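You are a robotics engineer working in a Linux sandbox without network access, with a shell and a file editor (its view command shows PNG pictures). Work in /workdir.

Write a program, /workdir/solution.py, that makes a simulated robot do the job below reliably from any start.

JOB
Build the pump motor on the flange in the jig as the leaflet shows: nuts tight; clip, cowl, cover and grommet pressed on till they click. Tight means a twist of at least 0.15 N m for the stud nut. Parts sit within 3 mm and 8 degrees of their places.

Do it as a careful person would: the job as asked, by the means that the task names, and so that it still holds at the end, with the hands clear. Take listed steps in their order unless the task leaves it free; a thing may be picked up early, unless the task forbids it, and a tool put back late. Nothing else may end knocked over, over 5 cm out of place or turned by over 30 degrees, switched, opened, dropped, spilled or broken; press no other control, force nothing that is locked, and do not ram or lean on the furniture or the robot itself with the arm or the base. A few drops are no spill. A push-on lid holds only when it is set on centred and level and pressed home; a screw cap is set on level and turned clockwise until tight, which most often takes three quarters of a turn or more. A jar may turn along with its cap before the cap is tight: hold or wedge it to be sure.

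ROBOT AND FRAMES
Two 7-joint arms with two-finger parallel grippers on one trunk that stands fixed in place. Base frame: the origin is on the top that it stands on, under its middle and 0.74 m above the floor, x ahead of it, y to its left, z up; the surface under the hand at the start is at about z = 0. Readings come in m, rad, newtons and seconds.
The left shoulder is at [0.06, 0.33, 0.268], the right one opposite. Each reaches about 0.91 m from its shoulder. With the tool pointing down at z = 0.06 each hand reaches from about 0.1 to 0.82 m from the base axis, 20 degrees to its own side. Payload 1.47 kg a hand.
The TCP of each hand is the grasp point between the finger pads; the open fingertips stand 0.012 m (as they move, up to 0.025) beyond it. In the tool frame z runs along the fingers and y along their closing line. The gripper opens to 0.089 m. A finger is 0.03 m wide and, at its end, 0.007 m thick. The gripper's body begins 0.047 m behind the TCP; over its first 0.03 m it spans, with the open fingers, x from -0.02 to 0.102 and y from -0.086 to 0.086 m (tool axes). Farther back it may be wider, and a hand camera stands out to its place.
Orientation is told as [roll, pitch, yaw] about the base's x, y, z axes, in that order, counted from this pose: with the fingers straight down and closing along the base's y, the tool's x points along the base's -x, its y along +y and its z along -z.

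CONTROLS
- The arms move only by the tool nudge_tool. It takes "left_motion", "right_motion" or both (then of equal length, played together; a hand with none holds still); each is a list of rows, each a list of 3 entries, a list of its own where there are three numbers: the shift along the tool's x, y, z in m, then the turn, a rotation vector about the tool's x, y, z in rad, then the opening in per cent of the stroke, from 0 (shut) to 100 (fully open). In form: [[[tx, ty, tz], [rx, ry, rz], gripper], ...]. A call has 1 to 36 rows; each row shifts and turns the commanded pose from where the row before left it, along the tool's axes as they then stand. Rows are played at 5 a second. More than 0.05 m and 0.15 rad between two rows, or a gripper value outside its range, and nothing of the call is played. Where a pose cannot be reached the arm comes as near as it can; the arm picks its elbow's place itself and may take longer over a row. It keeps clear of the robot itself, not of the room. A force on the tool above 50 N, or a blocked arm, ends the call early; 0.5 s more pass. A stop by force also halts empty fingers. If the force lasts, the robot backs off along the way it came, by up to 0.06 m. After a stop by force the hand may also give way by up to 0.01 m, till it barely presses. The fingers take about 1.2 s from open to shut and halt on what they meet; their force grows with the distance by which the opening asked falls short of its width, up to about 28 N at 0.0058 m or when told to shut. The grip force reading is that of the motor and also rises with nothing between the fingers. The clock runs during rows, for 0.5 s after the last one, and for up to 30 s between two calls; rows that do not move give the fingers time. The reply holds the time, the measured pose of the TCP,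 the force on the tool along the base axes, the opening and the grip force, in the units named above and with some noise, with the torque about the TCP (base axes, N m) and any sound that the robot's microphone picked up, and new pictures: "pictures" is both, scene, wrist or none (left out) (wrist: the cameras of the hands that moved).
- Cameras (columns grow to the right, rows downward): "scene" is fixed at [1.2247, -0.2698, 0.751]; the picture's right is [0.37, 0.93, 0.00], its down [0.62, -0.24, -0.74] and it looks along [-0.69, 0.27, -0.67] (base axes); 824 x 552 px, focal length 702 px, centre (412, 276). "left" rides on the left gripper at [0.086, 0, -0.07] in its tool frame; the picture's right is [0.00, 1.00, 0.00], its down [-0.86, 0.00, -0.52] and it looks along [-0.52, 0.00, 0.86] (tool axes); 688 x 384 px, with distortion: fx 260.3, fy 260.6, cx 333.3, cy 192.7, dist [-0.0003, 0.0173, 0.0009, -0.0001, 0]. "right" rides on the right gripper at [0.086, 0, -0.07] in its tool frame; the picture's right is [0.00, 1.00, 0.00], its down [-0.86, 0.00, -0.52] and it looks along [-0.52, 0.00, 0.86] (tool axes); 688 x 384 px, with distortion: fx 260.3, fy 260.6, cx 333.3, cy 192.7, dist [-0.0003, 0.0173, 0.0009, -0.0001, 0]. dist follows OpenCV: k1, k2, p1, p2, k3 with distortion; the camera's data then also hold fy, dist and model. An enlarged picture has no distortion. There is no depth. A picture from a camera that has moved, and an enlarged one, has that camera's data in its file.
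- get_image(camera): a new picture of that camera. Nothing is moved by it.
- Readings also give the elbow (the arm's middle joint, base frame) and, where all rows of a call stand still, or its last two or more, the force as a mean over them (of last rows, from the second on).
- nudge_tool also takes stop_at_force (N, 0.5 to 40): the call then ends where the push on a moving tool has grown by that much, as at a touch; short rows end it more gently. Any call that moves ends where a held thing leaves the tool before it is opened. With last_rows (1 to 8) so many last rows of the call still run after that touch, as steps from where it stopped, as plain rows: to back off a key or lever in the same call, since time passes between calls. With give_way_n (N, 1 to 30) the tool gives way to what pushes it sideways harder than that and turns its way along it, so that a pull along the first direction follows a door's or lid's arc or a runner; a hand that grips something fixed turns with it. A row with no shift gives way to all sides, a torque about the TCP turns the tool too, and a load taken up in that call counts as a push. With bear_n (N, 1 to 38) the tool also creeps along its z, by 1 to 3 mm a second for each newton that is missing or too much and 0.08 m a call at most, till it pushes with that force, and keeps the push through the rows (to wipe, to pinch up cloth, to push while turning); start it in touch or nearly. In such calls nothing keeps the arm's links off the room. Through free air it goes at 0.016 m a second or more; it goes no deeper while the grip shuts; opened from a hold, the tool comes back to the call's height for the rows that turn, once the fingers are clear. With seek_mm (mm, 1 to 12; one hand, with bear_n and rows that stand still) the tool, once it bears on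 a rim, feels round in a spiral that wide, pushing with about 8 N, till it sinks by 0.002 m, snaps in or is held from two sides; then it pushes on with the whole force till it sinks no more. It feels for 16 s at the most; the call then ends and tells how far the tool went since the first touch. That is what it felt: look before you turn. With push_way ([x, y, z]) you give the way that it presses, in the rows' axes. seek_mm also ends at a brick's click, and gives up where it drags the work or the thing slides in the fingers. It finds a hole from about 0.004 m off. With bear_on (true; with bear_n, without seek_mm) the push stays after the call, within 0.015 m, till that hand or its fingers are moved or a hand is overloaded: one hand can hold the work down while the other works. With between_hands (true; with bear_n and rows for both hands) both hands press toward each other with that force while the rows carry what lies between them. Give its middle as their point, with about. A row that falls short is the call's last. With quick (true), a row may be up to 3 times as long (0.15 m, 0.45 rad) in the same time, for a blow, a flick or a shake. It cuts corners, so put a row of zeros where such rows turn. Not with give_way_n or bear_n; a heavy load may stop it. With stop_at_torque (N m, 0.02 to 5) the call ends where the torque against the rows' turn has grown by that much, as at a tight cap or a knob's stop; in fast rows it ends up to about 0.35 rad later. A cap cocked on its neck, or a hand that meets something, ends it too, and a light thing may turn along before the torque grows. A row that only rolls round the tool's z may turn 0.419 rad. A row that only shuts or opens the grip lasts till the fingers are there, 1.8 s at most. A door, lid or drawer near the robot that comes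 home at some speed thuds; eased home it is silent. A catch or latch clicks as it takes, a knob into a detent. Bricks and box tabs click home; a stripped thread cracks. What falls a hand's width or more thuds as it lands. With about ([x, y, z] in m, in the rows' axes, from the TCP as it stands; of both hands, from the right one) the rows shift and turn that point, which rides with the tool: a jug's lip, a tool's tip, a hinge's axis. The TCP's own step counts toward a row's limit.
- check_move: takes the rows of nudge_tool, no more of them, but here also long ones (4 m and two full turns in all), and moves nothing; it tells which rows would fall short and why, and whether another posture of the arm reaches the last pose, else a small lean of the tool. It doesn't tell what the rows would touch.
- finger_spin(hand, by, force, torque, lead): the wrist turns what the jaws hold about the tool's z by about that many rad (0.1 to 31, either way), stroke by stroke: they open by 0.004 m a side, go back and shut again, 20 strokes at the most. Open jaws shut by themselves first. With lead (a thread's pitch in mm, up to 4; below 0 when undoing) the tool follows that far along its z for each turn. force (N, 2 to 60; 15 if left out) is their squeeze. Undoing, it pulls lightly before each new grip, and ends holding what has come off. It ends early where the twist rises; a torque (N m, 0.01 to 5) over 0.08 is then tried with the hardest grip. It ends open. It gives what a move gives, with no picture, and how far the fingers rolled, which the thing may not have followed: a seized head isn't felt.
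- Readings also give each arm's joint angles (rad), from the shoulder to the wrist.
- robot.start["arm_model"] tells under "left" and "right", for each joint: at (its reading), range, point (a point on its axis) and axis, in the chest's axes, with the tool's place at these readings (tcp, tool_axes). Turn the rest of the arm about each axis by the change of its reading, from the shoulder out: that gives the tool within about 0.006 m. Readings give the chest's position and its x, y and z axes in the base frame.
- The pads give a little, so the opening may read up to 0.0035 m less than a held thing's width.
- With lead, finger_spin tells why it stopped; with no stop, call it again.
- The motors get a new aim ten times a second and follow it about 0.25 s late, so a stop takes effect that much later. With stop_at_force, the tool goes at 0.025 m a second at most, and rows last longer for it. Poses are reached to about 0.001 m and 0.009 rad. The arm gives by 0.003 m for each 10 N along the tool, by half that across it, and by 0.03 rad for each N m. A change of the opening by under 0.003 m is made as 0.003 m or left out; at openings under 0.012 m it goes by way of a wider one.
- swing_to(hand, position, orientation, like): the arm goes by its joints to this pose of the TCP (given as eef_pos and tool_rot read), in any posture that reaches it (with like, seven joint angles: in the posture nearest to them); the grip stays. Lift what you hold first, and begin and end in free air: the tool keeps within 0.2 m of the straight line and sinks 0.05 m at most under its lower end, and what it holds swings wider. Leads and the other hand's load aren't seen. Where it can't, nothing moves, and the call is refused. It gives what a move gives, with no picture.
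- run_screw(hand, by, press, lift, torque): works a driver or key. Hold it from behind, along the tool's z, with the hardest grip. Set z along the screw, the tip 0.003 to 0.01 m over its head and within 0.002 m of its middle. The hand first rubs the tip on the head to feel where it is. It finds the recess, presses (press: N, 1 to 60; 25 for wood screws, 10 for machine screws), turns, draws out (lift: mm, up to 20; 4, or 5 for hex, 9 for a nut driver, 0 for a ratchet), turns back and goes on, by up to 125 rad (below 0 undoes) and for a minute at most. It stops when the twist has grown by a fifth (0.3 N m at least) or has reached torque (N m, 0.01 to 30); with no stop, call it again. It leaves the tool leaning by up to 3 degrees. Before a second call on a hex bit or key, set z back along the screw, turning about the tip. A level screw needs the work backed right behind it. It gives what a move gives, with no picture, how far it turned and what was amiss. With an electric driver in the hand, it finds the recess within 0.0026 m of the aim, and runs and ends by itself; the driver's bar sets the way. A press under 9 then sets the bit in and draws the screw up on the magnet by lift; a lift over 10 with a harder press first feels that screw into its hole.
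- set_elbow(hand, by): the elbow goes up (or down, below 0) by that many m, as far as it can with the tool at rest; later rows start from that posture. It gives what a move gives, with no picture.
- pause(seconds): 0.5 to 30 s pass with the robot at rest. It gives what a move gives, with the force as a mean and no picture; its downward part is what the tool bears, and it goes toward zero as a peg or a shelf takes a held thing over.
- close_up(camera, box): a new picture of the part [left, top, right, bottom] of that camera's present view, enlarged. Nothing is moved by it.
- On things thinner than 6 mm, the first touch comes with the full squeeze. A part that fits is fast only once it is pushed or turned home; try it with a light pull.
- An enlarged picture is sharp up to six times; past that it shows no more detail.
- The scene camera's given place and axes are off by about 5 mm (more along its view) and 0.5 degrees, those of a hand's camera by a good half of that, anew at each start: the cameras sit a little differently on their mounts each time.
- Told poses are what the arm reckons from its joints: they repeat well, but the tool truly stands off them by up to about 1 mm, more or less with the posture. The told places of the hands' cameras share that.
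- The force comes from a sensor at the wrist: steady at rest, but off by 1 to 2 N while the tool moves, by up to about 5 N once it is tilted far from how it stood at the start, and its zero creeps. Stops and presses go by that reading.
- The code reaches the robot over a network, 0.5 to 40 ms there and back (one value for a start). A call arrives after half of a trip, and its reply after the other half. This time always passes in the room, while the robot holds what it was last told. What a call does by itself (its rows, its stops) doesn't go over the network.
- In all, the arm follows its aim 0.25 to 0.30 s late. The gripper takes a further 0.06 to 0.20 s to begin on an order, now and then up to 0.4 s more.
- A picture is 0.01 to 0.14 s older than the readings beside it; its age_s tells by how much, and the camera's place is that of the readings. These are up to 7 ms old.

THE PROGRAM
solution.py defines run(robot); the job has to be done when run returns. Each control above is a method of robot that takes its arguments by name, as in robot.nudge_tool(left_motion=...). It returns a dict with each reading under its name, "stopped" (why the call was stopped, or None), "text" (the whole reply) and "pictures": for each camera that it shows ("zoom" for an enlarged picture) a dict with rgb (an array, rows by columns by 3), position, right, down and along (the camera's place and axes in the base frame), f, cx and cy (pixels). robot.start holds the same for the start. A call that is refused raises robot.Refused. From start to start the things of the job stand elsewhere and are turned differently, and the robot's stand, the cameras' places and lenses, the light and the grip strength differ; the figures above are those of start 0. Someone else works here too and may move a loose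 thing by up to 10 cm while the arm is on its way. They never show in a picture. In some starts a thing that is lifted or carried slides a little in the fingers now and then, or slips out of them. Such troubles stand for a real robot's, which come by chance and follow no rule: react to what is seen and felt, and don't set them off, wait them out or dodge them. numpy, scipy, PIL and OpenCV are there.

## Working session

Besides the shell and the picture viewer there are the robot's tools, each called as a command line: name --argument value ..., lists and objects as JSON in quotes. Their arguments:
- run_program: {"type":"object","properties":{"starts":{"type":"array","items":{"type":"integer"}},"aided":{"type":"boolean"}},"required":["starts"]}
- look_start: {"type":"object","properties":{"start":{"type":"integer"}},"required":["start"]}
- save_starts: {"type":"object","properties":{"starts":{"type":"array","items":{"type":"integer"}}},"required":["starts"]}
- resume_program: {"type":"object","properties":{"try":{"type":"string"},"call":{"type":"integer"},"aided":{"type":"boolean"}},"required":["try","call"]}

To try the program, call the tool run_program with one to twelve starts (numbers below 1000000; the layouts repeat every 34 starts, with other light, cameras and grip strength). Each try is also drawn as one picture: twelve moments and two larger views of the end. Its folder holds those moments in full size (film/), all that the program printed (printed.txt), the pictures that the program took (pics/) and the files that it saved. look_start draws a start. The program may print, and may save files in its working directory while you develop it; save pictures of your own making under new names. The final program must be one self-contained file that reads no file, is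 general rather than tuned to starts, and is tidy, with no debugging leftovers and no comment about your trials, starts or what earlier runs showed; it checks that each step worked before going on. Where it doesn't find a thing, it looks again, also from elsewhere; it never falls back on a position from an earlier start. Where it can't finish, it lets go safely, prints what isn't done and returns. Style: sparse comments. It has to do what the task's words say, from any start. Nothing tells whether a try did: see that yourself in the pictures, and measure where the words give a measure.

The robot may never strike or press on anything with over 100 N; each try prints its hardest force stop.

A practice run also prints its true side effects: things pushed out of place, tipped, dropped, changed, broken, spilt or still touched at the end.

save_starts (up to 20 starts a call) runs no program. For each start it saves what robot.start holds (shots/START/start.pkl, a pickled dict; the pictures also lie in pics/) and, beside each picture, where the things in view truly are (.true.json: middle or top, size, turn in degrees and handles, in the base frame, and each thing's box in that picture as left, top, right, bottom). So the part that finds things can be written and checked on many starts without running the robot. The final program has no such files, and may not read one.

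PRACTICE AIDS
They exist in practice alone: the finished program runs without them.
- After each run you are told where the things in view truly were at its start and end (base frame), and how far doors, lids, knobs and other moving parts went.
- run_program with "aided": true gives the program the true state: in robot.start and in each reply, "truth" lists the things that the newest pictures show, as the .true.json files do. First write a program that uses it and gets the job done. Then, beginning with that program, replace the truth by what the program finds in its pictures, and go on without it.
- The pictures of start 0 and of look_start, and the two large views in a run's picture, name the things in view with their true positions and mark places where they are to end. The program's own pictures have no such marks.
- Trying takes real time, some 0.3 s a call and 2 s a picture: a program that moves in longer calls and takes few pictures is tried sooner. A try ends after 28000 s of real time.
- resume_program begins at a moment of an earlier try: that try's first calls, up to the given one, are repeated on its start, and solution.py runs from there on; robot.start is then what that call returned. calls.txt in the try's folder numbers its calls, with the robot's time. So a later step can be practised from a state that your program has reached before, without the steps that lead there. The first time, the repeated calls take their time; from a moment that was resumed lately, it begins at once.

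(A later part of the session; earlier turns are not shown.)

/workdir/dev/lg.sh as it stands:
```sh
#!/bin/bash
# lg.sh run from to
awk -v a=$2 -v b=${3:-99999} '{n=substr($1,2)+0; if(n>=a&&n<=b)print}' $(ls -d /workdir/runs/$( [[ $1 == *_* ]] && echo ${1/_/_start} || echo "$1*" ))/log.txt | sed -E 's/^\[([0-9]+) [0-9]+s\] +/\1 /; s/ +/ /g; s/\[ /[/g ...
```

run_program --starts '[1,3,5,7]' --aided true

```text
start 1: the program ran to its end; ended at 544 s after 724 calls; force stops 0; side effects: mo flange was pushed out of place; picture: runs/023_start1/film.png
truly, at the start (base frame, m): motor bearing middle [0.352, -0.157, 0.004], turned 134.0 degrees; motor stator middle [0.826, 0.033, 0.03], turned -100.0 degrees; motor rotor middle [0.738, -0.249, 0.066], turned -11.0 degrees; motor bearing middle [0.666, -0.106, 0.004], turned 95.0 degrees; bearing spacer middle [0.553, -0.189, 0.004], turned 33.0 degrees; rear shield middle [0.182, -0.079, 0.01], turned 95.0 degrees; dust seal middle [0.69, -0.158, 0.004], turned -40.0 degrees; motor fan middle [0.453, 0.077, 0.006], turned -44.0 degrees; motor capacitor middle [0.545, -0.051, 0.019], turned -48.0 degrees; connector block middle [0.516, 0.193, 0.018], turned -48.0 degrees; stud nut middle [0.146, 0.083, 0.007], turned -47.0 degrees; stud nut middle [0.427, -0.196, 0.007], turned -25.0 degrees; stud nut middle [0.477, -0.158, 0.007], turned 137.0 degrees; fan clip middle [0.564, -0.123, 0.006], turned 141.0 degrees; motor cowl middle [0.444, 0.187, 0.023], turned 105.0 degrees; box cover middle [0.303, 0.253, 0.013], turned 33.0 degrees
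truly, at the end (base frame, m): motor bearing middle [0.225, -0.056, 0.012], turned -104.0 degrees; motor stator middle [0.826, 0.033, 0.03], turned -100.0 degrees; motor rotor middle [0.738, -0.249, 0.066], turned -11.0 degrees; motor bearing middle [0.276, 0.1, 0.015], turned -176.0 degrees; bearing spacer middle [0.553, -0.189, 0.004], turned 33.0 degrees; rear shield middle [0.182, -0.079, 0.01], turned 95.0 degrees; dust seal middle [0.69, -0.158, 0.004], turned -40.0 degrees; motor fan middle [0.453, 0.077, 0.006], turned -44.0 degrees; motor capacitor middle [0.545, -0.051, 0.019], turned -48.0 degrees; connector block middle [0.516, 0.193, 0.018], turned -48.0 degrees; stud nut middle [0.146, 0.083, 0.007], turned -47.0 degrees; stud nut middle [0.427, -0.196, 0.007], turned -25.0 degrees; stud nut middle [0.477, -0.158, 0.007], turned 137.0 degrees; fan clip middle [0.564, -0.123, 0.006], turned 141.0 degrees; motor cowl middle [0.444, 0.187, 0.023], turned 105.0 degrees; box cover middle [0.303, 0.253, 0.013], turned 33.0 degrees
[79 81s] survey True []
[92 95s] TROUBLE the bearing slipped out of the right hand
[155 173s] TROUBLE the bearing does not go in
[174 202s] TROUBLE the bearing is not where it was
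[289 319s] TROUBLE the bearing slipped out of the left hand
[397 427s] TROUBLE the bearing is nowhere to be seen
[504 535s] TROUBLE the bearing is nowhere to be seen
[607 638s] TROUBLE the bearing is nowhere to be seen
[724 745s] TROUBLE the bearing is nowhere to be seen
[724 745s] FAILED bearing the bearing is nowhere to be seen

start 3: the program ran to its end; ended at 1941 s after 1620 calls; force stops 1, the hardest at 51 N; side effects: none; picture: runs/023_start3/film.png
truly, at the start (base frame, m): motor bearing middle [0.449, -0.217, 0.004], turned 65.0 degrees; motor stator middle [0.535, -0.066, 0.03], turned -75.0 degrees; motor rotor middle [0.537, 0.18, 0.066], turned -38.0 degrees; motor bearing middle [0.756, -0.096, 0.004], turned -169.0 degrees; bearing spacer middle [0.571, -0.182, 0.004], turned -177.0 degrees; rear shield middle [0.246, -0.107, 0.01], turned -153.0 degrees; dust seal middle [0.476, -0.17, 0.004], turned -90.0 degrees; motor fan middle [0.33, 0.169, 0.006], turned 60.0 degrees; motor capacitor middle [0.371, -0.175, 0.019], turned 121.0 degrees; connector block middle [0.657, -0.104, 0.018], turned 41.0 degrees; stud nut middle [0.639, 0.016, 0.007], turned -153.0 degrees; stud nut middle [0.336, 0.064, 0.007], turned 94.0 degrees; stud nut middle [0.71, -0.014, 0.007], turned 112.0 degrees; fan clip middle [0.331, -0.234, 0.006], turned 57.0 degrees; motor cowl middle [0.041, -0.208, 0.023], turned -124.0 degrees; box cover middle [0.218, 0.122, 0.013], turned 173.0 degrees
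truly, at the end (base frame, m): motor bearing middle [0.4, -0.05, 0.1], turned 48.0 degrees; motor stator middle [0.4, -0.031, 0.072], turned 180.0 degrees; motor rotor middle [0.4, -0.05, 0.078], turned -7.0 degrees; motor bearing middle [0.4, -0.05, 0.046], turned -169.0 degrees; bearing spacer middle [0.4, -0.05, 0.108], turned -176.0 degrees; rear shield middle [0.4, -0.062, 0.106], turned 180.0 degrees; dust seal middle [0.4, -0.05, 0.12], turned -62.0 degrees; motor fan middle [0.4, -0.05, 0.13], turned 30.0 degrees; motor capacitor middle [0.409, 0.004, 0.082], turned 146.0 degrees; connector block middle [0.388, 0.005, 0.081], turned 0.0 degrees; stud nut middle [0.446, -0.05, 0.114], turned 157.0 degrees; stud nut middle [0.354, -0.05, 0.115], turned 165.0 degrees; stud nut middle [0.4, -0.096, 0.115], turned 138.0 degrees; fan clip middle [0.4, -0.05, 0.143], turned 42.0 degrees; motor cowl middle [0.4, -0.05, 0.132], turned -139.0 degrees; box cover middle [0.45, 0.125, 0.013], turned -150.0 degrees
[85 90s] survey True []
[90 96s] TROUBLE the bearing is not where it was
[461 1367s] TROUBLE the nut slipped out of the right hand
[649 2052s] NOT HOME clip
[723 2237s] NOT HOME cowl
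[751 2283s] TROUBLE the connector has shifted in the fingers
[919 2665s] NOT HOME cover
[1002 2896s] TROUBLE the grommet does not go in
[1092 3137s] TROUBLE the grommet does not go in
[1178 3381s] TROUBLE the grommet does not go in
[1266 3643s] TROUBLE the grommet does not go in
[1355 3921s] TROUBLE the grommet does not go in
[1371 3941s] TROUBLE the grommet is not where it was
[1492 4054s] TROUBLE the grommet is nowhere to be seen
[1620 4182s] TROUBLE the grommet is nowhere to be seen
[1620 4182s] FAILED grommet the grommet is nowhere to be seen

start 5: the program crashed; ended at 20 s after 20 calls; force stops 0; side effects: none; picture: runs/023_start5/film.png
truly, at the start (base frame, m): motor bearing middle [0.54, 0.167, 0.004], turned 164.0 degrees; motor stator middle [0.831, -0.289, 0.03], turned 56.0 degrees; motor rotor middle [0.4, 0.071, 0.066], turned 9.0 degrees; motor bearing middle [0.616, -0.025, 0.004], turned 148.0 degrees; bearing spacer middle [0.693, -0.007, 0.004], turned 40.0 degrees; rear shield middle [0.349, -0.043, 0.01], turned 44.0 degrees; dust seal middle [0.785, -0.133, 0.004], turned 152.0 degrees; motor fan middle [0.144, -0.061, 0.006], turned -4.0 degrees; motor capacitor middle [0.8, 0.046, 0.019], turned 17.0 degrees; connector block middle [0.628, 0.078, 0.018], turned 144.0 degrees; stud nut middle [0.225, -0.062, 0.007], turned -8.0 degrees; stud nut middle [0.35, 0.161, 0.007], turned -3.0 degrees; stud nut middle [0.704, 0.087, 0.007], turned -15.0 degrees; fan clip middle [0.523, 0.09, 0.006], turned -6.0 degrees; motor cowl middle [0.552, -0.172, 0.023], turned -58.0 degrees; box cover middle [0.44, 0.237, 0.013], turned 65.0 degrees
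truly, at the end (base frame, m): motor bearing middle [0.54, 0.167, 0.004], turned 164.0 degrees; motor stator middle [0.831, -0.289, 0.03], turned 56.0 degrees; motor rotor middle [0.4, 0.071, 0.066], turned 9.0 degrees; motor bearing middle [0.616, -0.025, 0.004], turned 148.0 degrees; bearing spacer middle [0.693, -0.007, 0.004], turned 40.0 degrees; rear shield middle [0.349, -0.043, 0.01], turned 44.0 degrees; dust seal middle [0.785, -0.133, 0.004], turned 152.0 degrees; motor fan middle [0.144, -0.061, 0.006], turned -4.0 degrees; motor capacitor middle [0.8, 0.046, 0.019], turned 17.0 degrees; connector block middle [0.628, 0.078, 0.018], turned 144.0 degrees; stud nut middle [0.225, -0.062, 0.007], turned -8.0 degrees; stud nut middle [0.35, 0.161, 0.007], turned -3.0 degrees; stud nut middle [0.704, 0.087, 0.007], turned -15.0 degrees; fan clip middle [0.523, 0.09, 0.006], turned -6.0 degrees; motor cowl middle [0.552, -0.172, 0.023], turned -58.0 degrees; box cover middle [0.44, 0.237, 0.013], turned 65.0 degrees
Traceback (most recent call last):
  File "solution.py", line 1960, in run
    views += cell.calibrate(hand)
             ~~~~~~~~~~~~~~^^^^^^
  File "solution.py", line 1284, in calibrate
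    raise Trouble(f"the {hand.side} hand cannot get round the jig")
<run_path>.Trouble: the right hand cannot get round the jig

start 7: the program ran to its end; ended at 645 s after 502 calls; force stops 0; side effects: none; picture: runs/023_start7/film.png
truly, at the start (base frame, m): motor bearing middle [0.564, -0.097, 0.004], turned -50.0 degrees; motor stator middle [0.266, 0.114, 0.03], turned 147.0 degrees; motor rotor middle [0.33, 0.002, 0.066], turned 148.0 degrees; motor bearing middle [0.383, -0.21, 0.004], turned -131.0 degrees; bearing spacer middle [0.397, -0.11, 0.004], turned -79.0 degrees; rear shield middle [0.712, 0.169, 0.01], turned 29.0 degrees; dust seal middle [0.116, -0.022, 0.004], turned -141.0 degrees; motor fan middle [0.722, -0.054, 0.006], turned -158.0 degrees; motor capacitor middle [0.285, -0.12, 0.019], turned -18.0 degrees; connector block middle [0.408, -0.017, 0.018], turned 117.0 degrees; stud nut middle [0.37, -0.063, 0.007], turned -165.0 degrees; stud nut middle [0.587, 0.081, 0.007], turned 82.0 degrees; stud nut middle [0.611, 0.135, 0.007], turned -120.0 degrees; fan clip middle [0.617, -0.143, 0.006], turned -176.0 degrees; motor cowl middle [0.847, 0.274, 0.023], turned -176.0 degrees; box cover middle [0.852, -0.072, 0.013], turned 130.0 degrees
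truly, at the end (base frame, m): 
[70 75s] survey True []
[399 897s] TROUBLE the nut slipped out of the left hand
[432 939s] TROUBLE a nut is not on its stud
[447 953s] TROUBLE the fingers missed the nut
[459 964s] TROUBLE the nut is not where it was
[466 970s] TROUBLE the nut is not where it was
[481 984s] TROUBLE the nut has shifted in the fingers
[496 1005s] TROUBLE the nut is not where it was
[502 1010s] TROUBLE the nut is not where it was
[502 1010s] FAILED nut the nut is not where it was
```

```bash
cd /workdir; ls runs | tail -5; grep -v '^\[[0-9]* [0-9]*s\]      [lr] t' runs/023_start3/log.txt | awk '{n=substr($1,2)+0; if(n>=85&&n<=1010)print}' | sed -E 's/^\[([0-9]+) [0-9]+s\] +/\1 /; s/ +/ /g; s/\[ /[/g; s/ \]/]/g' | grep -v 'confirm\|STATE\| jig ' | cut -c1-150
```

```text
022_start7
023_start1
023_start3
023_start5
023_start7
85 survey True []
85 take bearing right tilt 0.0 26 13.7 0.15
90 TROUBLE the bearing is not where it was
92 take bearing right tilt 14.9 26 13.53 0.15
101 held bearing 0.89 [-0.19 0.32 -0.07] [0. -0. 0.] slide 0.62 swing 0.4
104 held bearing 0.91 [-0.25 -0.2 -0.03] [-0.04 -0.16 -0.01] slide 0.87 swing 0.51
105 insert bearing release 44.0 camera 150.1 merit 4.98
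109 held bearing 0.93 [0.27 0.17 0.16] [0.08 -0. 0.02] slide 0.56 swing 0.45
115 lowered [-0.13 -0.16 45.16]
130 pressed bearing [45.28 42.08] force 28.8 clicks 0
134 SEATED bearing 0.89 [-0.45 -0.08 42.26] 42
135 take stator right tilt 0.0 45 20.8 0.14
144 held stator 0.52 [-0.1 0.26 -0.03] [-0. -0. -0.02] slide 0.43 swing 0.11
147 held stator 0.64 [0.29 0.28 -0.64] [-0.04 -0.24 -0.05] slide 1.07 swing 0.29
148 insert stator release 42.0 camera 89.78 merit 6.18
153 held stator 0.63 [-0.37 -0.17 -0.08] [0.02 0.22 0.1] slide 0.64 swing 0.14
155 lowered [-0.7 -0.83 43.16]
167 pressed stator [42.4 41.8] force 8.1 clicks 0
171 SEATED stator 0.72 [-0.22 -0.5 42.39] 42
172 take rotor right tilt 0.0 9.6 14.89 0.05
181 held rotor 0.76 [0.21 -0.15 -0.02] [-0. 0. 0.] slide 0.9 swing 0.69
184 held rotor 0.7 [0.17 0.18 -0.39] [0.11 -0.15 -0.] slide 1.43 swing 0.63
185 insert rotor release 12.5 camera 165.39 merit 6.31
189 mate stator 0.65 [-0.07 -0.41 41.83 -0.07 -0.42 101.83] -0.07
190 held rotor 0.71 [-0.16 0.17 -0.2] [-0.11 0.19 0.] slide 1.29 swing 0.73
193 lowered [1.54 -1.37 12.48]
204 pressed rotor [12.09 11.99] force 9.7 clicks 0
208 SEATED rotor 0.68 [-0.03 -0.11 12.04] 12.5
209 try bearing 0.67
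210 take bearing right tilt 0.0 26 11.61 0.06
220 held bearing 0.96 [0.11 0.6 0.01] [0. -0. 0.] slide 0.52 swing 0.41
223 held bearing 0.95 [0.06 -0.12 0.21] [0.03 -0.06 -0.] slide 0.58 swing 0.47
224 insert bearing release 99.0 camera -89.71 merit 4.52
229 mate rotor 0.72 [0.05 -0.08 12. -0.12 -0.3 144.] -150.0
230 held bearing 0.93 [-0.04 0.45 0.18] [-0.06 -0.07 -0.] slide 0.59 swing 0.49
232 lowered [-0.89 -0.29 97.9]
243 pressed bearing [96.3 96.3] force 8.7 clicks 0
247 SEATED bearing 0.95 [-0.1 -0.26 96.26] 96
248 take spacer right tilt 0.0 18 13.76 0.06
258 held spacer 0.96 [-0.16 -0.13 -0.04] [-0. -0. -0.] slide 0.34 swing 0.42
261 held spacer 0.89 [-0.22 0.13 0.27] [-0.12 -0.11 0.] slide 0.43 swing 0.52
262 insert spacer release 104.0 camera -30.19 merit 6.33
267 mate rotor 0.8 [-0. -0.17 12. -0.27 -0.21 144.] -150.0
268 held spacer 0.92 [0.26 -0.28 -0.16] [0.05 0.05 -0.] slide 0.24 swing 0.47
270 lowered [-0.17 0.05 104.86]
281 pressed spacer [104.05 103.85] force 9.7 clicks 0
285 SEATED spacer 0.95 [-0.03 -0.01 104.56] 104
286 take shield right tilt 0.0 54.4 14.45 0.05
299 held shield 0.72 [-0.53 -0.45 -0.03] [-0. 0. 0.1] slide 0.52 swing 0.0
302 held shield 0.77 [0.52 0.26 -0.4] [-0.38 0.21 0.11] slide 0.44 swing 0.43
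303 insert shield release 96.0 camera -44.52 merit 6.47
309 held shield 0.74 [-0.13 -0.34 -0.39] [0.05 0.13 -0.12] slide 0.77 swing 0.47
316 lowered [0.49 0.97 101.56]
324 lowered [0.02 0.55 101.16]
330 lowered [0.62 0.94 101.36]
346 pressed shield [100.93 95.43] force 37.7 clicks 0
350 SEATED shield 0.76 [-0.51 0.07 95.59] 96
351 take nut right tilt 0.0 22.2 15.02 0.06
361 held nut 0.78 [-0.34 -0.79 -0.01] [0. 0. 0.] slide 0.46 swing 0.49
364 held nut 0.91 [-0.07 -0.43 -0.11] [0.88 0.03 -0.01] slide 0.64 swing 1.24
365 insert nut release 108.0 camera -29.64 merit 6.5
369 held nut 0.95 [0.08 -0.13 0.06] [0.03 0.04 0.] slide 0.62 swing 1.29
377 lowered [45.75 1.59 113.16]
385 gauge 0.86 [46. 1.1 113.49]
388 gauge 0.82 [45.46 0.2 109.82]
391 gauge 0.81 [46. 0.01 108.33]
392 take nut right tilt 0.0 22.2 14.78 0.06
402 held nut 0.86 [0.18 -0. 0.03] [-0. -0. -0.] slide 0.59 swing 0.29
405 held nut 0.87 [-0.08 -0.04 0.24] [-0.06 -0.16 0.] slide 0.56 swing 0.41
406 insert nut release 108.0 camera 165.03 merit 6.42
411 held nut 0.84 [-0.09 -0.16 -0.29] [-0.01 -0.13 0.] slide 0.47 swing 0.5
416 lowered [-45.48 -0.21 113.02]
424 gauge 0.8 [-45.84 0.01 113.17]
427 gauge 0.84 [-46.05 -0.48 110.48]
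430 gauge 0.83 [-46.13 -0.46 107.9]
433 gauge 0.75 [-45.48 0.05 107.]
439 gauge 0.65 [46.32 -0.04 108.96]
442 gauge 0.7 [46.21 0.07 108.01]
445 gauge 0.97 [46.51 0.02 107.46]
446 take nut right tilt 14.9 22.2 14.92 0.06
456 held nut 0.73 [0.02 -0.65 -0.01] [-0. -0. -0.] slide 0.39 swing 0.11
459 held nut 0.83 [-0.26 0.26 0.03] [-0.52 -0.36 -0.14] slide 0.51 swing 0.72
460 insert nut release 108.0 camera -90.14 merit 6.36
461 TROUBLE the nut slipped out of the right hand
463 try nut 0.83
464 take nut right tilt 0.0 22.2 14.92 0.06
473 held nut 0.83 [-0.23 -0.41 -0.03] [0. -0. -0.] slide 0.29 swing 0.0
476 held nut 0.84 [0.08 0.09 -0.26] [0.55 -0.24 -0.] slide 0.13 swing 0.6
477 insert nut release 108.0 camera -105.08 merit 6.41
483 held nut 0.82 [-0.19 -0.15 0.23] [-0. -0.04 -0.] slide 0.25 swing 0.61
488 lowered [0.13 46.52 112.99]
497 gauge 0.86 [-0.08 46.31 113.57]
500 gauge 0.8 [-0.61 45.76 110.4]
503 gauge 0.77 [-0.38 45.74 108.05]
506 gauge 0.83 [-0.2 45.5 107.59]
507 take seal right tilt 0.0 20 14.92 0.06
517 held seal 0.57 [-0.06 -0.52 0.01] [-0. 0. -0.] slide 0.13 swing 0.11
520 held seal 0.53 [-0.22 -0.28 0.09] [-0.28 0.02 0.] slide 0.48 swing 0.31
521 insert seal release 116.0 camera -165.1 merit 6.54
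526 mate rotor 0.69 [-0.08 -0.11 11.97 0.14 -0.45 143.97] -150.0
527 held seal 0.55 [-1.32 0.37 1.16] [0.06 -0.49 0.01] slide 2.01 swing 0.42
536 lowered [1.2 0.2 132.97]
553 pressed seal [136.46 116.36] force 17.1 clicks 0
557 SEATED seal 0.94 [-0.07 -0.24 116.7] 116
558 take fan right tilt 0.0 48.5 15.04 0.06
572 held fan 0.87 [0.01 0.65 -0.03] [-0. 0. 0.] slide 0.87 swing 0.29
575 held fan 0.81 [0.22 -0.21 0.1] [-0.01 0.28 0.] slide 0.89 swing 0.39
576 insert fan release 124.0 camera 165.1 merit 6.49
583 held fan 0.78 [0.15 -0. -0.24] [0.06 0.04 0.] slide 1.17 swing 0.46
585 lowered [-0.49 -0.49 125.25]
596 pressed fan [124.62 124.42] force 10.0 clicks 0
600 SEATED fan 0.84 [0.47 0.06 124.95] 124
600 take clip right tilt 0.0 18 14.43 0.06
610 held clip 0.71 [0.12 0.46 0.01] [-0. 0. 0.] slide 0.33 swing 0.41
613 held clip 0.72 [0.1 -0.08 0.02] [-0.05 0.34 0.] slide 0.34 swing 0.67
614 insert clip release 136.0 camera 164.91 merit 6.46
619 mate rotor 0.64 [-0.15 -0.09 11.94 0.27 -0.5 143.94] -150.0
620 held clip 0.76 [-0.06 -0.13 -0.11] [0.21 0.16 -0.] slide 0.46 swing 0.9
628 lowered [0.44 0.08 138.48]
645 pressed clip [138.41 136.51] force 44.7 clicks 0
649 SEATED clip 0.76 [-0.09 -0.7 137.02] 136
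649 NOT HOME clip
649 move nearer cowl right 0.78 60 20
659 held cowl 0.9 [-0.08 -0.74 -0.1] [-0. -0. -0.] slide 0.49 swing 0.2
662 held cowl 0.93 [-0.13 0.12 -0.03] [0.06 0.12 0.06] slide 0.59 swing 0.17
663 set down cowl [226.79 2.08 44.22]
670 take cowl right tilt 0.0 60 14.85 0.04
681 held cowl 0.82 [0.29 0.29 -0.14] [0. -0. 0.] slide 0.97 swing 0.4
684 held cowl 0.88 [0.05 -0.31 0.04] [0.01 -0.02 -0.] slide 1.06 swing 0.39
685 insert cowl release 108.0 camera -14.98 merit 6.52
690 held cowl 0.92 [-0.44 0.21 -0.04] [0.02 0.02 -0.] slide 0.59 swing 0.41
696 lowered [-0.25 -0.29 109.22]
719 pressed cowl [109.56 106.26] force 43.2 clicks 0
723 SEATED cowl 0.89 [-0.43 -0.52 107.89] 108
723 NOT HOME cowl
723 take connector right tilt 0.0 14 11.49 0.04
733 held connector 0.49 [-0.45 -0.15 -0.] [-0. 0. 0.35] slide 0.59 swing 0.0
736 held connector 0.62 [-1.76 -0.04 2.56] [-0.21 1.42 -0.17] slide 3.46 swing 1.43
737 insert connector release 67.0 camera -90.06 merit 3.86
743 held connector 0.65 [-0.17 0.03 0.44] [-0.36 0.04 0.06] slide 3.88 swing 1.57
749 lowered [12.55 -55.13 87.78]
751 held connector 0.64 [-0.34 0.33 0.23] [-0.06 -0.1 -0.06] slide 4.26 swing 1.5
751 TROUBLE the connector has shifted in the fingers
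752 set down connector [350. 125. 46.92]
760 take connector right tilt 0.0 14 11.79 0.04
769 held connector 0.72 [0.24 -0.66 -0.] [0. -0. 0.17] slide 0.54 swing 0.06
772 held connector 0.84 [-0.26 -0.31 0.03] [0.88 -1.12 -0.02] slide 0.59 swing 1.38
773 insert connector release 69.0 camera -89.89 merit 3.18
777 held connector 0.91 [-0.47 -0.41 -0.17] [0.65 -0.72 -0.09] slide 0.64 swing 2.35
783 lowered [12.14 -53.87 90.4]
785 held connector 0.78 [0.18 -0.05 -0.21] [0.41 -0.12 0.16] slide 0.68 swing 2.72
791 lowered [12.36 -55.5 90.54]
793 held connector 0.79 [-0.1 -0.13 0.27] [0.05 0.05 -0.04] slide 0.68 swing 2.72
799 lowered [13.04 -55.75 90.35]
801 held connector 0.71 [-0.22 -0.12 -0.23] [0.27 -0.04 0.07] slide 0.68 swing 2.95
811 lowered [13.48 -53.94 69.97]
822 pressed connector [61.68 61.58] force 10.0 clicks 0
826 SEATED connector 0.38 [12.46 -54.87 64.39] 62
827 take capacitor right tilt 0.0 20.5 8.69 0.03
837 held capacitor 0.77 [-0.05 0.43 0.] [0. -0. -0.] slide 0.25 swing 0.23
840 held capacitor 0.75 [-0.15 -0.39 -0.07] [0.43 0.01 -0.] slide 0.4 swing 0.49
841 insert capacitor release 76.0 camera -134.89 merit -0.96
847 held capacitor 0.78 [0.38 0.25 0.13] [-0.11 0. 0.] slide 0.15 swing 0.4
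849 lowered [-9.91 -54.72 76.2]
866 pressed capacitor [63.64 63.14] force 47.6 clicks 0
870 SEATED capacitor 0.8 [-9.53 -54.32 64.06] 62
871 take cover right tilt 0.0 51.2 12.87 0.05
882 held cover 0.74 [0.05 -0.24 -0.03] [0. 0. 0.11] slide 0.56 swing 0.11
885 held cover 0.76 [-0.05 0.22 -0.44] [0.23 -0.04 0.09] slide 0.61 swing 0.12
886 insert cover release 84.0 camera -89.96 merit 4.48
892 held cover 0.66 [-0.15 -0.47 0.67] [-0.05 0.25 -0.07] slide 0.58 swing 0.22
898 lowered [0.09 -54.95 87.47]
915 pressed cover [81.95 79.85] force 43.8 clicks 0
919 SEATED cover 0.79 [-0.87 -54.45 85.7] 84
919 NOT HOME cover
920 take grommet left tilt 0.0 18 13.2 0.05
932 held grommet 0.63 [0.05 0.66 0.01] [0. -0. 0.] slide 0.23 swing 0.11
935 held grommet 0.63 [-1.03 0.01 0.87] [0.06 0.63 -0.] slide 1.31 swing 0.52
936 insert grommet release 104.0 camera -105.0 merit 6.33
940 mate cover 0.3 [0. -54.8 79.85 0. -54.8 104.85] 0.0
941 held grommet 0.58 [0.69 -0.21 -0.22] [0.1 0.11 -0.] slide 0.77 swing 0.65
947 lowered [0.17 -55.74 107.76]
949 held grommet 0.61 [0.22 0.14 -1.14] [0.04 -0.37 0.] slide 0.63 swing 0.33
956 lowered [-0.05 -55.3 108.79]
958 held grommet 0.57 [0.33 0.06 0.34] [0.04 0.09 0.] slide 0.38 swing 0.43
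964 lowered [-0.11 -55.77 108.45]
966 held grommet 0.59 [-0.48 -0.33 0.67] [0.01 0.79 -0.] slide 0.75 swing 1.16
973 lowered [1.9 -54.05 111.39]
975 held grommet 0.54 [-0.35 0.37 0.11] [0.17 -0.19 -0.] slide 0.86 swing 1.03
982 lowered [-0.06 -54.5 107.68]
984 held grommet 0.55 [0.6 0.16 -0.57] [-0. -0.45 -0.] slide 0.05 swing 0.65
991 lowered [-0.42 -55.59 108.14]
993 held grommet 0.56 [0.03 -0.29 -0.36] [0.06 0.07 -0.] slide 0.45 swing 0.74
999 lowered [-0.62 -55.85 108.59]
1001 held grommet 0.59 [-0.6 0.03 1.3] [0.13 0.82 -0.] slide 1.16 swing 1.51
1002 TROUBLE the grommet does not go in
1003 set down grommet [450. 125. 31.46]
```

View /workdir/runs/023_start3/film.png

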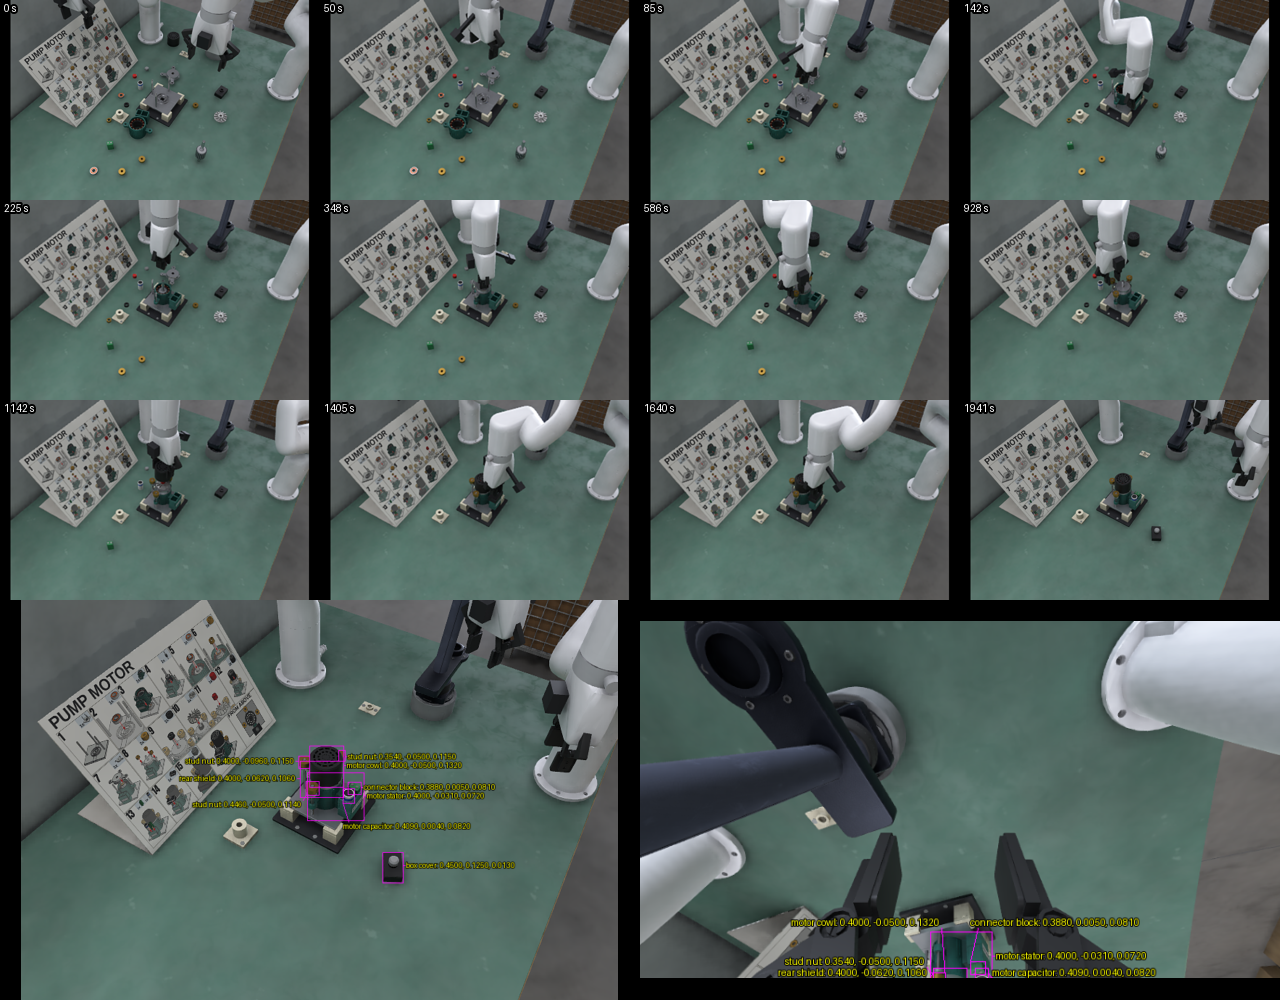

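```bash
cd /workdir && grep -i -n 'sound\|click\|heard\|thud\|snap' runs/023_start*/log.txt | grep -v 'clicks 0' | cut -c1-60,150-400 | head -20; W=170 dev/lg.sh 023_3 620 648; W=170 dev/lg.sh 023_3 690 722
```

```text
runs/023_start1/log.txt:342:[289 319s]      l t 233.7 p [400 [ 0.04 -0.02  0.  ] q [-0.06  0.05] heard: thud stopped (left hand): the held thing left the tool; the commanded pose is now the measured one
runs/023_start3/log.txt:703:[639 2012s]      r t 1086.2 p [3 T [-0.1   0.18 -0.02] q [0.06 0.96] heard: snap
runs/023_start3/log.txt:779:[708 2163s]      r t 1163.8 p [3 T [-0.32  0.24 -0.06] q [ 0.02 -2.2 ] heard: snap
runs/023_start3/log.txt:960:[871 2551s]      r t 1329.0 p [4[-0.11  0.06 -0.01] q [0.23 0.  ] heard: pop
runs/023_start3/log.txt:1002:[910 2628s]      r t 1368.0 p [N T [-0.24  0.1   0.  ] q [-0.01 -1.05] heard: snap
runs/023_start3/log.txt:1470:[1321 3791s]      l t 1734.8 p  T [-0.09 -0.12  0.02] q [0.18 2.35] heard: snap
runs/023_start3/log.txt:1478:[1328 3820s]      l t 1740.1 p 28N T [-0.05  0.04  0.01] q [0.18 2.34] heard: pop
runs/023_start7/log.txt:447:[399 897s]      l t 552.6 p [452 [0.11 0.06 0.01] q [0.09 0.36] heard: thud stopped (left hand): the held thing left the tool; the commanded pose is now the measured one
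620 held clip 0.76 [-0.06 -0.13 -0.11] [0.21 0.16 -0.] slide 0.46 swing 0.9
621 r t 1069.5 p [399.7 -49.4 175.] err [-0.02 0. -0.22] a [0. -0.1 0.] F [0.2 0.8 0.7] w 18.0/27N T [-0.12 0.03 -0.01]
622 r t 1071.3 p [400.3 -48.7 169.6] err [0.55 0.75 6.38] a [0. -0.1 0.] F [0.3 0.6 0.2] w 18.0/28N T [-0.12 0.08 -0.02] TOUCH6
623 r t 1072.0 p [399.5 -49.9 166.2] err [0.34 -0.14 1.04] a [0.2 -0.2 0.] F [1.3 2.8 1.1] w 18.0/28N T [0. 0.03 -0.02]
624 r t 1072.8 p [399.5 -50. 165.5] err [1.1 -0.17 4.04] a [0.2 -0.2 0.1] F [0.4 0.9 6.3] w 18.0/28N T [-0.08 0.03 -0.02]
625 r t 1073.6 p [399.5 -50. 165.4] err [2.04 0.62 7.67] a [0.4 -0.5 0.1] F [1.1 1.1 11.2] w 18.0/28N T [-0.09 0.04 -0.02]
626 r t 1074.4 p [399.5 -49.9 165.3] err [1.91 0.83 8.28] a [0.4 -0.5 0.2] F [0.4 0.7 13.] w 18.0/27N T [-0.11 0.05 -0.02]
627 r t 1075.2 p [399.5 -49.9 165.3] err [1.77 0.84 8.08] a [0.4 -0.5 0.2] F [0.4 0.6 13.] w 18.0/28N T [-0.11 0.05 -0.02]
628 r t 1076.1 p [399.4 -50.1 165.7] err [-0.1 -0.2 0.4] a [0.2 -0.2 -0.3] F [3.1 3.1 0.2] w 18.0/28N T [-0.09 0. -0.02]
628 lowered [0.44 0.08 138.48]
630 r t 1077.3 p [399.2 -50.4 165.3] err [-0.3 -0.5 0.] a [0.2 -0.2 -0.3] F [0.7 0.7 0.2] w 21.6/0N T [-0.11 0.1 -0.02]
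631 r t 1078.3 p [398.8 -50.4 183.6] err [-0.7 -0.5 0.29] a [0.2 -0.2 -0.3] F [0.3 1. 0.1] w 21.6/0N T [-0.16 0.04 -0.02]
632 r t 1079.1 p [399.2 -50.3 192.9] err [-0.3 -0.4 -0.04] a [0.2 -0.2 -0.3] F [0.4 1.1 0.2] w 21.6/0N T [-0.17 0.07 -0.02]
633 r t 1080.5 p [398.6 -50.5 193.] err [-0.9 -0.6 0.06] a [0. 0.2 -0.3] F [0.6 1. 0.5] w 0.0/22N T [-0.16 0.08 -0.02]
634 r t 1081.3 p [399.8 -49.8 202.9] err [0.1 0.03 0.01] a [-0.2 -0.1 -0.] F [0.7 1. 0.2] w 0.0/22N T [-0.15 0.11 -0.03]
635 r t 1082.3 p [399.9 -49.5 179.3] err [0.19 0.33 -0.08] a [-0.1 -0.1 -0.] F [0.2 1.2 0.4] w 0.0/22N T [-0.17 0.03 -0.01]
636 r t 1083.8 p [400.1 -49.4 174.3] err [0.39 0.43 14.41] a [-0.1 -0.1 -0.] F [0.5 0.3 0.9] w 0.0/22N T [-0.04 0.08 -0.01] TOUCH5
637 r t 1084.6 p [399.7 -50.1 173.9] err [0.54 0.63 3.83] a [0.3 -0.3 0.] F [0.7 1.4 6.2] w 0.0/22N T [-0.05 0.08 -0.02]
638 r t 1085.4 p [400. -49.7 173.6] err [1.51 1.45 7.58] a [0.3 -0.4 -0.] F [-0.1 0. 12.7] w 0.0/22N T [-0.13 0.13 -0.01]
639 r t 1086.2 p [399.7 -49.7 172.7] err [2.33 2.7 11.04] a [0.6 -0.6 0.] F [-1.5 0.3 18.] w 0.0/22N T [-0.1 0.18 -0.02] heard: snap
640 r t 1086.9 p [399.6 -49.8 172.7] err [3.78 3.63 15.58] a [0.8 -0.9 -0.] F [-1.1 0.3 24.1] w 0.0/23N T [-0.15 0.15 -0.02]
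641 r t 1087.7 p [399.7 -49.7 172.6] err [5.2 4.73 19.96] a [0.9 -1.1 0.1] F [-1.9 -0.6 30.6] w 0.0/22N T [-0.15 0.19 -0.02]
642 r t 1088.5 p [399.5 -49.9 172.5] err [6.67 5.95 24.59] a [1.4 -1.5 0.1] F [-1.2 1. 37.3] w 0.0/22N T [-0.09 0.19 -0.03]
643 r t 1089.2 p [399.4 -49.8 172.4] err [7.92 6.67 28.9] a [1.5 -1.7 0.2] F [-1.8 -1.6 44.2] w 0.0/22N T [-0.15 0.21 -0.02]
644 r t 1090.0 p [399.4 -49.8 172.4] err [8.23 7.6 29.7] a [1.7 -1.8 0.2] F [-1.6 0.4 45.3] w 0.0/22N T [-0.11 0.21 -0.02]
645 r t 1090.8 p [399.4 -49.8 172.4] err [8.81 7.75 29.56] a [1.7 -1.8 0.3] F [-1.5 0.4 45.1] w 0.0/22N T [-0.1 0.21 -0.02]
645 pressed clip [138.41 136.51] force 44.7 clicks 0
646 r t 1092.2 p [399.2 -50.2 173.] err [-0.2 -0.4 0.6] a [0.2 0.2 -0.1] F [0.7 0.8 3.1] w 0.0/22N T [-0.07 0.04 -0.03]
647 r t 1093.3 p [398.8 -50.7 196.9] err [-0.6 -0.9 -0.5] a [0.2 0.2 -0.2] F [0.1 0.7 0.6] w 0.0/22N T [-0.11 0.01 -0.03]
648 r t 1094.7 p [398.8 -50.7 196.9] err [-0.6 -0.9 -0.5] a [0.2 0.2 -0.2] F [0.1 0.8 0.6] w 40.0/0N T [-0.12 0. -0.03]
690 held cowl 0.92 [-0.44 0.21 -0.04] [0.02 0.02 -0.] slide 0.59 swing 0.41
691 r t 1142.9 p [400.1 -50.1 191.5] err [0.03 -0.21 -0.48] a [-0.2 -0.1 0.2] F [0.5 0.7 -0.1] w 60.1/27N T [-0.09 0.07 -0.02]
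692 r t 1148.1 p [400.4 -49.7 150.3] err [0.33 0.19 1.32] a [-0.2 -0.1 0.2] F [0.7 1.1 0.8] w 60.1/27N T [-0.08 0.05 -0.03] TOUCH22
693 r t 1148.8 p [400.3 -49.8 150.1] err [1. 0.7 3.82] a [0.3 -0.1 0.] F [1.4 1.2 6.5] w 60.1/26N T [-0.1 0.15 -0.02]
694 r t 1149.6 p [400.4 -49.6 150.] err [1.63 1.45 6.67] a [0.3 -0.1 0.] F [-0.3 -0.3 12.2] w 60.1/27N T [-0.15 0.22 -0.02]
695 r t 1150.6 p [400.5 -49.6 150.] err [1.99 1.84 6.77] a [0.4 -0.2 -0.4] F [1.2 0.4 11.3] w 60.1/27N T [-0.14 0.14 0.]
696 r t 1151.3 p [400.4 -49.6 150.2] err [-0.1 0. 0.2] a [0.2 0.2 -0.4] F [0.3 0.7 1.1] w 60.1/27N T [-0.07 0.05 -0.02]
696 lowered [-0.25 -0.29 109.22]
698 r t 1152.8 p [400.5 -49.6 150.2] err [0. 0. 0.2] a [0.2 0.2 -0.4] F [0.5 0.8 0.2] w 64.8/0N T [-0.11 0.07 -0.02]
699 r t 1153.9 p [400. -50.1 183.4] err [-0.5 -0.5 0.42] a [0.2 0.2 -0.4] F [0.5 1. 0.4] w 64.8/0N T [-0.15 0.07 -0.03]
700 r t 1154.7 p [400.4 -49.7 192.4] err [-0.1 -0.1 -0.21] a [0.2 0.2 -0.4] F [0.6 0.8 0.2] w 64.8/0N T [-0.11 0.08 -0.02]
701 r t 1156.3 p [400.6 -49.9 193.1] err [0.1 -0.3 0.49] a [0.2 0.2 -0.4] F [0.4 0.6 0.2] w 35.6/0N T [-0.09 0.05 -0.02]
702 r t 1157.3 p [399.3 -49. 240.9] err [-0.36 0.78 0.19] a [0. -0.4 -0.1] F [0.7 0.7 0.7] w 35.6/0N T [-0.09 0.11 -0.02]
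703 r t 1158.5 p [399.1 -49.9 184.] err [-0.57 -0.13 -0.46] a [0.1 0.4 0.3] F [0.2 0.6 0.6] w 35.6/0N T [-0.08 0.02 -0.03]
704 r t 1160.2 p [399.7 -50.1 179.8] err [0.03 -0.33 13.56] a [0.1 0.4 0.3] F [0.6 0.7 1.2] w 35.6/0N T [-0.12 0.09 -0.02] TOUCH6
705 r t 1160.9 p [399.4 -50.3 179.6] err [0.63 0.67 3.89] a [0.1 -0.3 -0.] F [1.2 0.8 5.9] w 35.6/0N T [-0.12 0.08 -0.02]
706 r t 1161.7 p [399.8 -50.2 179.3] err [1.53 1.51 7.57] a [0.2 -0.4 0.] F [-1. 0.2 12.5] w 36.0/1N T [-0.15 0.17 -0.02]
707 r t 1162.5 p [399.4 -50.3 178.8] err [2.77 2.35 11.47] a [0.4 -0.8 -0.1] F [0.4 -0.3 18.] w 36.7/3N T [-0.17 0.09 -0.01]
708 r t 1163.8 p [399.3 -51.4 178.1] err [3.45 2.44 15.01] a [0.4 -0.5 -0.2] F [-2.6 -1.5 24.8] w 33.1/8N T [-0.32 0.24 -0.06] heard: snap
709 r t 1165.1 p [399.1 -52.5 176.3] err [5.18 2.23 18.08] a [0.6 -0.8 -0.3] F [1.6 -1.6 26.] w 40.7/3N T [-0.14 0.17 0.01]
710 r t 1165.9 p [398.9 -52.6 177.5] err [5. 2.64 23.5] a [0.6 -0.8 -0.2] F [-3.5 -4.9 39.8] w 35.3/12N T [-0.47 0.5 0.02]
711 r t 1167.2 p [399.2 -52.7 176.4] err [6.83 3.9 26.53] a [0.7 -0.8 -0.2] F [-4.2 -5.5 43.9] w 39.6/14N T [-0.38 0.44 0.]
712 r t 1169.5 p [399. -53. 176.7] err [7.97 4.61 28.71] a [0.6 -1. -0.2] F [-1.7 -4.4 45.2] w 37.4/12N T [-0.38 0.41 0.]
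713 r t 1170.4 p [398.2 -52.6 178.3] err [7.62 7.05 30.91] a [0.8 -0.9 -0.3] F [-1.1 1.7 2.7] w 37.1/0N T [-0.11 0.08 -0.06] stopped in row 1 (right hand): the force on t
714 r t 1171.7 p [398.4 -54.2 178.9] err [1.45 -1.01 4.84] a [0. -0.3 0.] F [-0.7 -1.9 9.9] w 31.0/2N T [-0.33 0.22 -0.01]
715 r t 1173.1 p [398.5 -54. 175.8] err [2.57 0.44 6.39] a [0.1 -0.3 -0.1] F [-2.2 -1.1 14.8] w 44.3/6N T [-0.3 0.28 -0.04]
716 r t 1174.5 p [398.3 -54.5 175.7] err [4.12 0.88 11.07] a [0.3 -0.4 -0.] F [0.7 -1. 16.2] w 43.9/0N T [-0.18 0.18 -0.02]
717 r t 1175.9 p [397.9 -54.7 178.] err [4.13 1.42 17.67] a [0.4 -0.5 -0.1] F [-3.8 -5.6 30.1] w 32.4/2N T [-0.55 0.51 0.04]
718 r t 1177.4 p [398.1 -55.3 175.4] err [6.17 3.25 20.7] a [0.9 -1. -0.1] F [-3.9 -4.7 36.9] w 43.6/14N T [-0.24 0.51 0.04]
719 r t 1178.8 p [397.8 -56.2 176.5] err [7.92 4.02 27.32] a [1.4 -1. -0.] F [-3.2 -5.1 43.8] w 38.2/12N T [-0.04 0.59 0.02]
719 pressed cowl [109.56 106.26] force 43.2 clicks 0
720 r t 1180.2 p [397.9 -56.2 179.2] err [0.1 0. 2.7] a [0.5 -0.4 -0.] F [0.3 3.1 3.2] w 27.4/0N T [-0.15 0.13 -0.06] stopped in row 3 (right hand): the held thing left t
721 r t 1181.4 p [397.6 -57. 201.7] err [-0.3 -0.8 -2.5] a [0. 0. 0.] F [0.5 0.8 -0.1] w 36.4/0N T [-0.12 0.06 -0.01]
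722 r t 1182.7 p [397.6 -57. 201.6] err [-0.3 -0.8 -2.6] a [0. 0. 0.] F [0.4 0.8 0.] w 40.3/0N T [-0.11 0.06 -0.02]
```

```bash
cd /workdir && W=170 dev/lg.sh 023_3 892 919; ls runs/023_start3 | head -40; sed -n '625,650p' runs/023_start3/calls.txt | cut -c1-200
```

```text
892 held cover 0.66 [-0.15 -0.47 0.67] [-0.05 0.25 -0.07] slide 0.58 swing 0.22
893 r t 1349.3 p [400. 4.2 120.7] err [0.05 -0.02 -0.03] a [-0.1 -0.3 0.1] F [0.3 1. 0.] w 51.1/27N T [-0.14 0.04 -0.01]
894 r t 1351.0 p [399.8 4. 115.2] err [-0.15 -0.22 3.47] a [-0.1 -0.2 0.1] F [0.1 1. 1.1] w 51.1/27N T [-0.2 0.02 -0.02] TOUCH5
895 r t 1351.8 p [399.5 3.9 115.] err [0.96 1.04 4.02] a [0.3 -0.2 -0.1] F [0.8 0.7 6.6] w 51.1/27N T [-0.15 0.12 -0.03]
896 r t 1352.6 p [399.5 3.9 114.9] err [1.58 2.12 7.12] a [0.4 -0.3 0.1] F [0.2 1.2 11.1] w 51.1/28N T [-0.18 0.14 -0.03]
897 r t 1353.4 p [399.6 3.9 114.9] err [1.89 2.16 7.64] a [0.4 -0.3 0.2] F [-0.5 0.5 13.1] w 51.1/27N T [-0.19 0.16 -0.03]
898 r t 1354.3 p [399.6 4. 115.2] err [0. 0.1 0.3] a [-0. -0. 0.2] F [0.3 1. 1.4] w 51.1/27N T [-0.15 0.06 -0.02]
898 lowered [0.09 -54.95 87.47]
900 r t 1355.6 p [399.5 3.9 115.1] err [-0.1 0. 0.2] a [-0. -0. -0.1] F [0.3 0.9 0.6] w 55.4/0N T [-0.11 0.05 -0.02]
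901 r t 1356.7 p [399.8 4.1 142.3] err [0.2 0.2 0.04] a [-0. -0. -0.1] F [0.4 1.1 0.1] w 55.4/0N T [-0.15 0.06 -0.02]
902 r t 1358.1 p [399.5 4. 192.3] err [-0.1 0.1 0.17] a [-0. -0.1 -0.1] F [0.3 0.9 -0.1] w 55.4/0N T [-0.12 0.05 -0.02]
903 r t 1359.8 p [399.5 4. 192.3] err [-0.1 0.1 0.17] a [-0. -0. -0.1] F [0.6 0.9 -0.1] w 18.4/0N T [-0.11 0.08 -0.03]
904 r t 1361.0 p [399. 4.3 223.9] err [-0.48 0.25 -0.31] a [0. -0.1 0.] F [0. 1. -0.4] w 18.4/0N T [-0.11 0. -0.02]
905 r t 1362.6 p [399.8 3.4 142.3] err [0.32 -0.66 -0.13] a [-0. -0. -0.1] F [0.1 0.7 0.2] w 18.4/0N T [-0.09 0.03 -0.01]
906 r t 1364.9 p [400.1 3.9 131.9] err [0.62 -0.16 9.95] a [-0. -0. -0.1] F [0. 0.7 1.4] w 18.4/0N T [-0.12 0.01 -0.03] TOUCH9
907 r t 1365.7 p [399.9 3.7 131.7] err [0.98 0.91 4.05] a [0.2 -0.2 0.1] F [0.6 0.7 6.] w 18.4/0N T [-0.11 -0.01 -0.02]
908 r t 1366.5 p [400. 3.6 131.5] err [1.85 1.84 8.01] a [0.4 -0.4 0.3] F [-0.7 0.4 12.] w 18.4/0N T [-0.12 0.05 -0.01]
909 r t 1367.2 p [399.8 3.7 131.] err [3.08 2.96 11.93] a [0.6 -0.6 0.2] F [-0.9 -0.3 18.1] w 18.7/1N T [-0.17 0.05 0.]
910 r t 1368.0 p [399.5 3.2 129.9] err [4.15 3.87 15.38] a [0.7 -0.8 0.2] F [-1.4 -1.6 25.4] w 19.4/2N T [-0.24 0.1 0.] heard: snap
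911 r t 1369.7 p [398.9 3. 129.1] err [4.87 5.38 19.43] a [0.9 -1. 0.3] F [-1.3 -0.2 31.3] w 24.1/6N T [-0.32 0.08 -0.06]
912 r t 1370.5 p [399.2 3.1 129.9] err [6.2 6.39 24.84] a [0.7 -1.2 0.3] F [-2.5 -2.3 39.5] w 17.6/5N T [-0.41 0.35 0.16]
913 r t 1371.3 p [399.2 3. 129.9] err [7.46 7.83 28.58] a [1.1 -1. -0.3] F [-3.2 -0.5 45.1] w 18.0/6N T [-0.51 0.3 -0.25]
914 r t 1372.0 p [398.9 3. 129.8] err [7.99 7.49 28.66] a [0.9 -1.3 0.6] F [-2.2 -2.9 45.1] w 18.4/7N T [-0.51 0.27 0.24]
915 r t 1372.8 p [398.7 2.9 129.8] err [8.5 8.84 29.08] a [1.2 -1.5 -0.4] F [-2. -0.1 44.] w 18.7/8N T [-0.47 0.26 -0.23]
915 pressed cover [81.95 79.85] force 43.8 clicks 0
916 r t 1374.2 p [400. 3.2 130.4] err [1.3 0.3 0.6] a [0.2 -0.1 -0.3] F [2.5 2.4 1.3] w 16.9/3N T [-0.11 0.07 -0.04]
917 r t 1375.1 p [398.5 2.9 148.4] err [-0.2 0. -6.4] a [0.1 0.1 -0.2] F [0.3 1.1 0.6] w 19.4/0N T [-0.14 0.04 -0.01] stopped in row 3 (right hand): the held thing left t
918 r t 1376.2 p [398.2 2.8 148.2] err [-0.3 -0.1 -0.2] a [-0.1 -0. 0.] F [0.1 0.8 0.4] w 39.6/0N T [-0.1 0.01 -0.01]
919 SEATED cover 0.79 [-0.87 -54.45 85.7] 84
919 NOT HOME cover
calls.txt
film
film.png
fits.pkl
log.txt
pics
pics.pkl
printed.txt
solution.py
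state00.pkl
state01.pkl
state02.pkl
state03.pkl
state04.pkl
state05.pkl
state06.pkl
state07.pkl
state08.pkl
state09.pkl
state10.pkl
state11.pkl
state12.pkl
state13.pkl
state14.pkl
state15.pkl
state16.pkl
625 1073.6 s nudge_tool
626 1074.4 s nudge_tool
627 1075.2 s nudge_tool
628 1076.1 s nudge_tool
629 1076.2 s close_up
630 1077.3 s nudge_tool
631 1078.3 s nudge_tool
632 1079.1 s nudge_tool
633 1080.5 s nudge_tool
634 1081.3 s swing_to
635 1082.3 s nudge_tool
636 1083.8 s nudge_tool
637 1084.6 s nudge_tool
638 1085.4 s nudge_tool
639 1086.2 s nudge_tool
640 1086.9 s nudge_tool
641 1087.7 s nudge_tool
642 1088.5 s nudge_tool
643 1089.2 s nudge_tool
644 1090.0 s nudge_tool
645 1090.8 s nudge_tool
646 1092.2 s nudge_tool
647 1093.3 s nudge_tool
648 1094.7 s nudge_tool
649 1094.8 s close_up
650 1097.5 s nudge_tool
```

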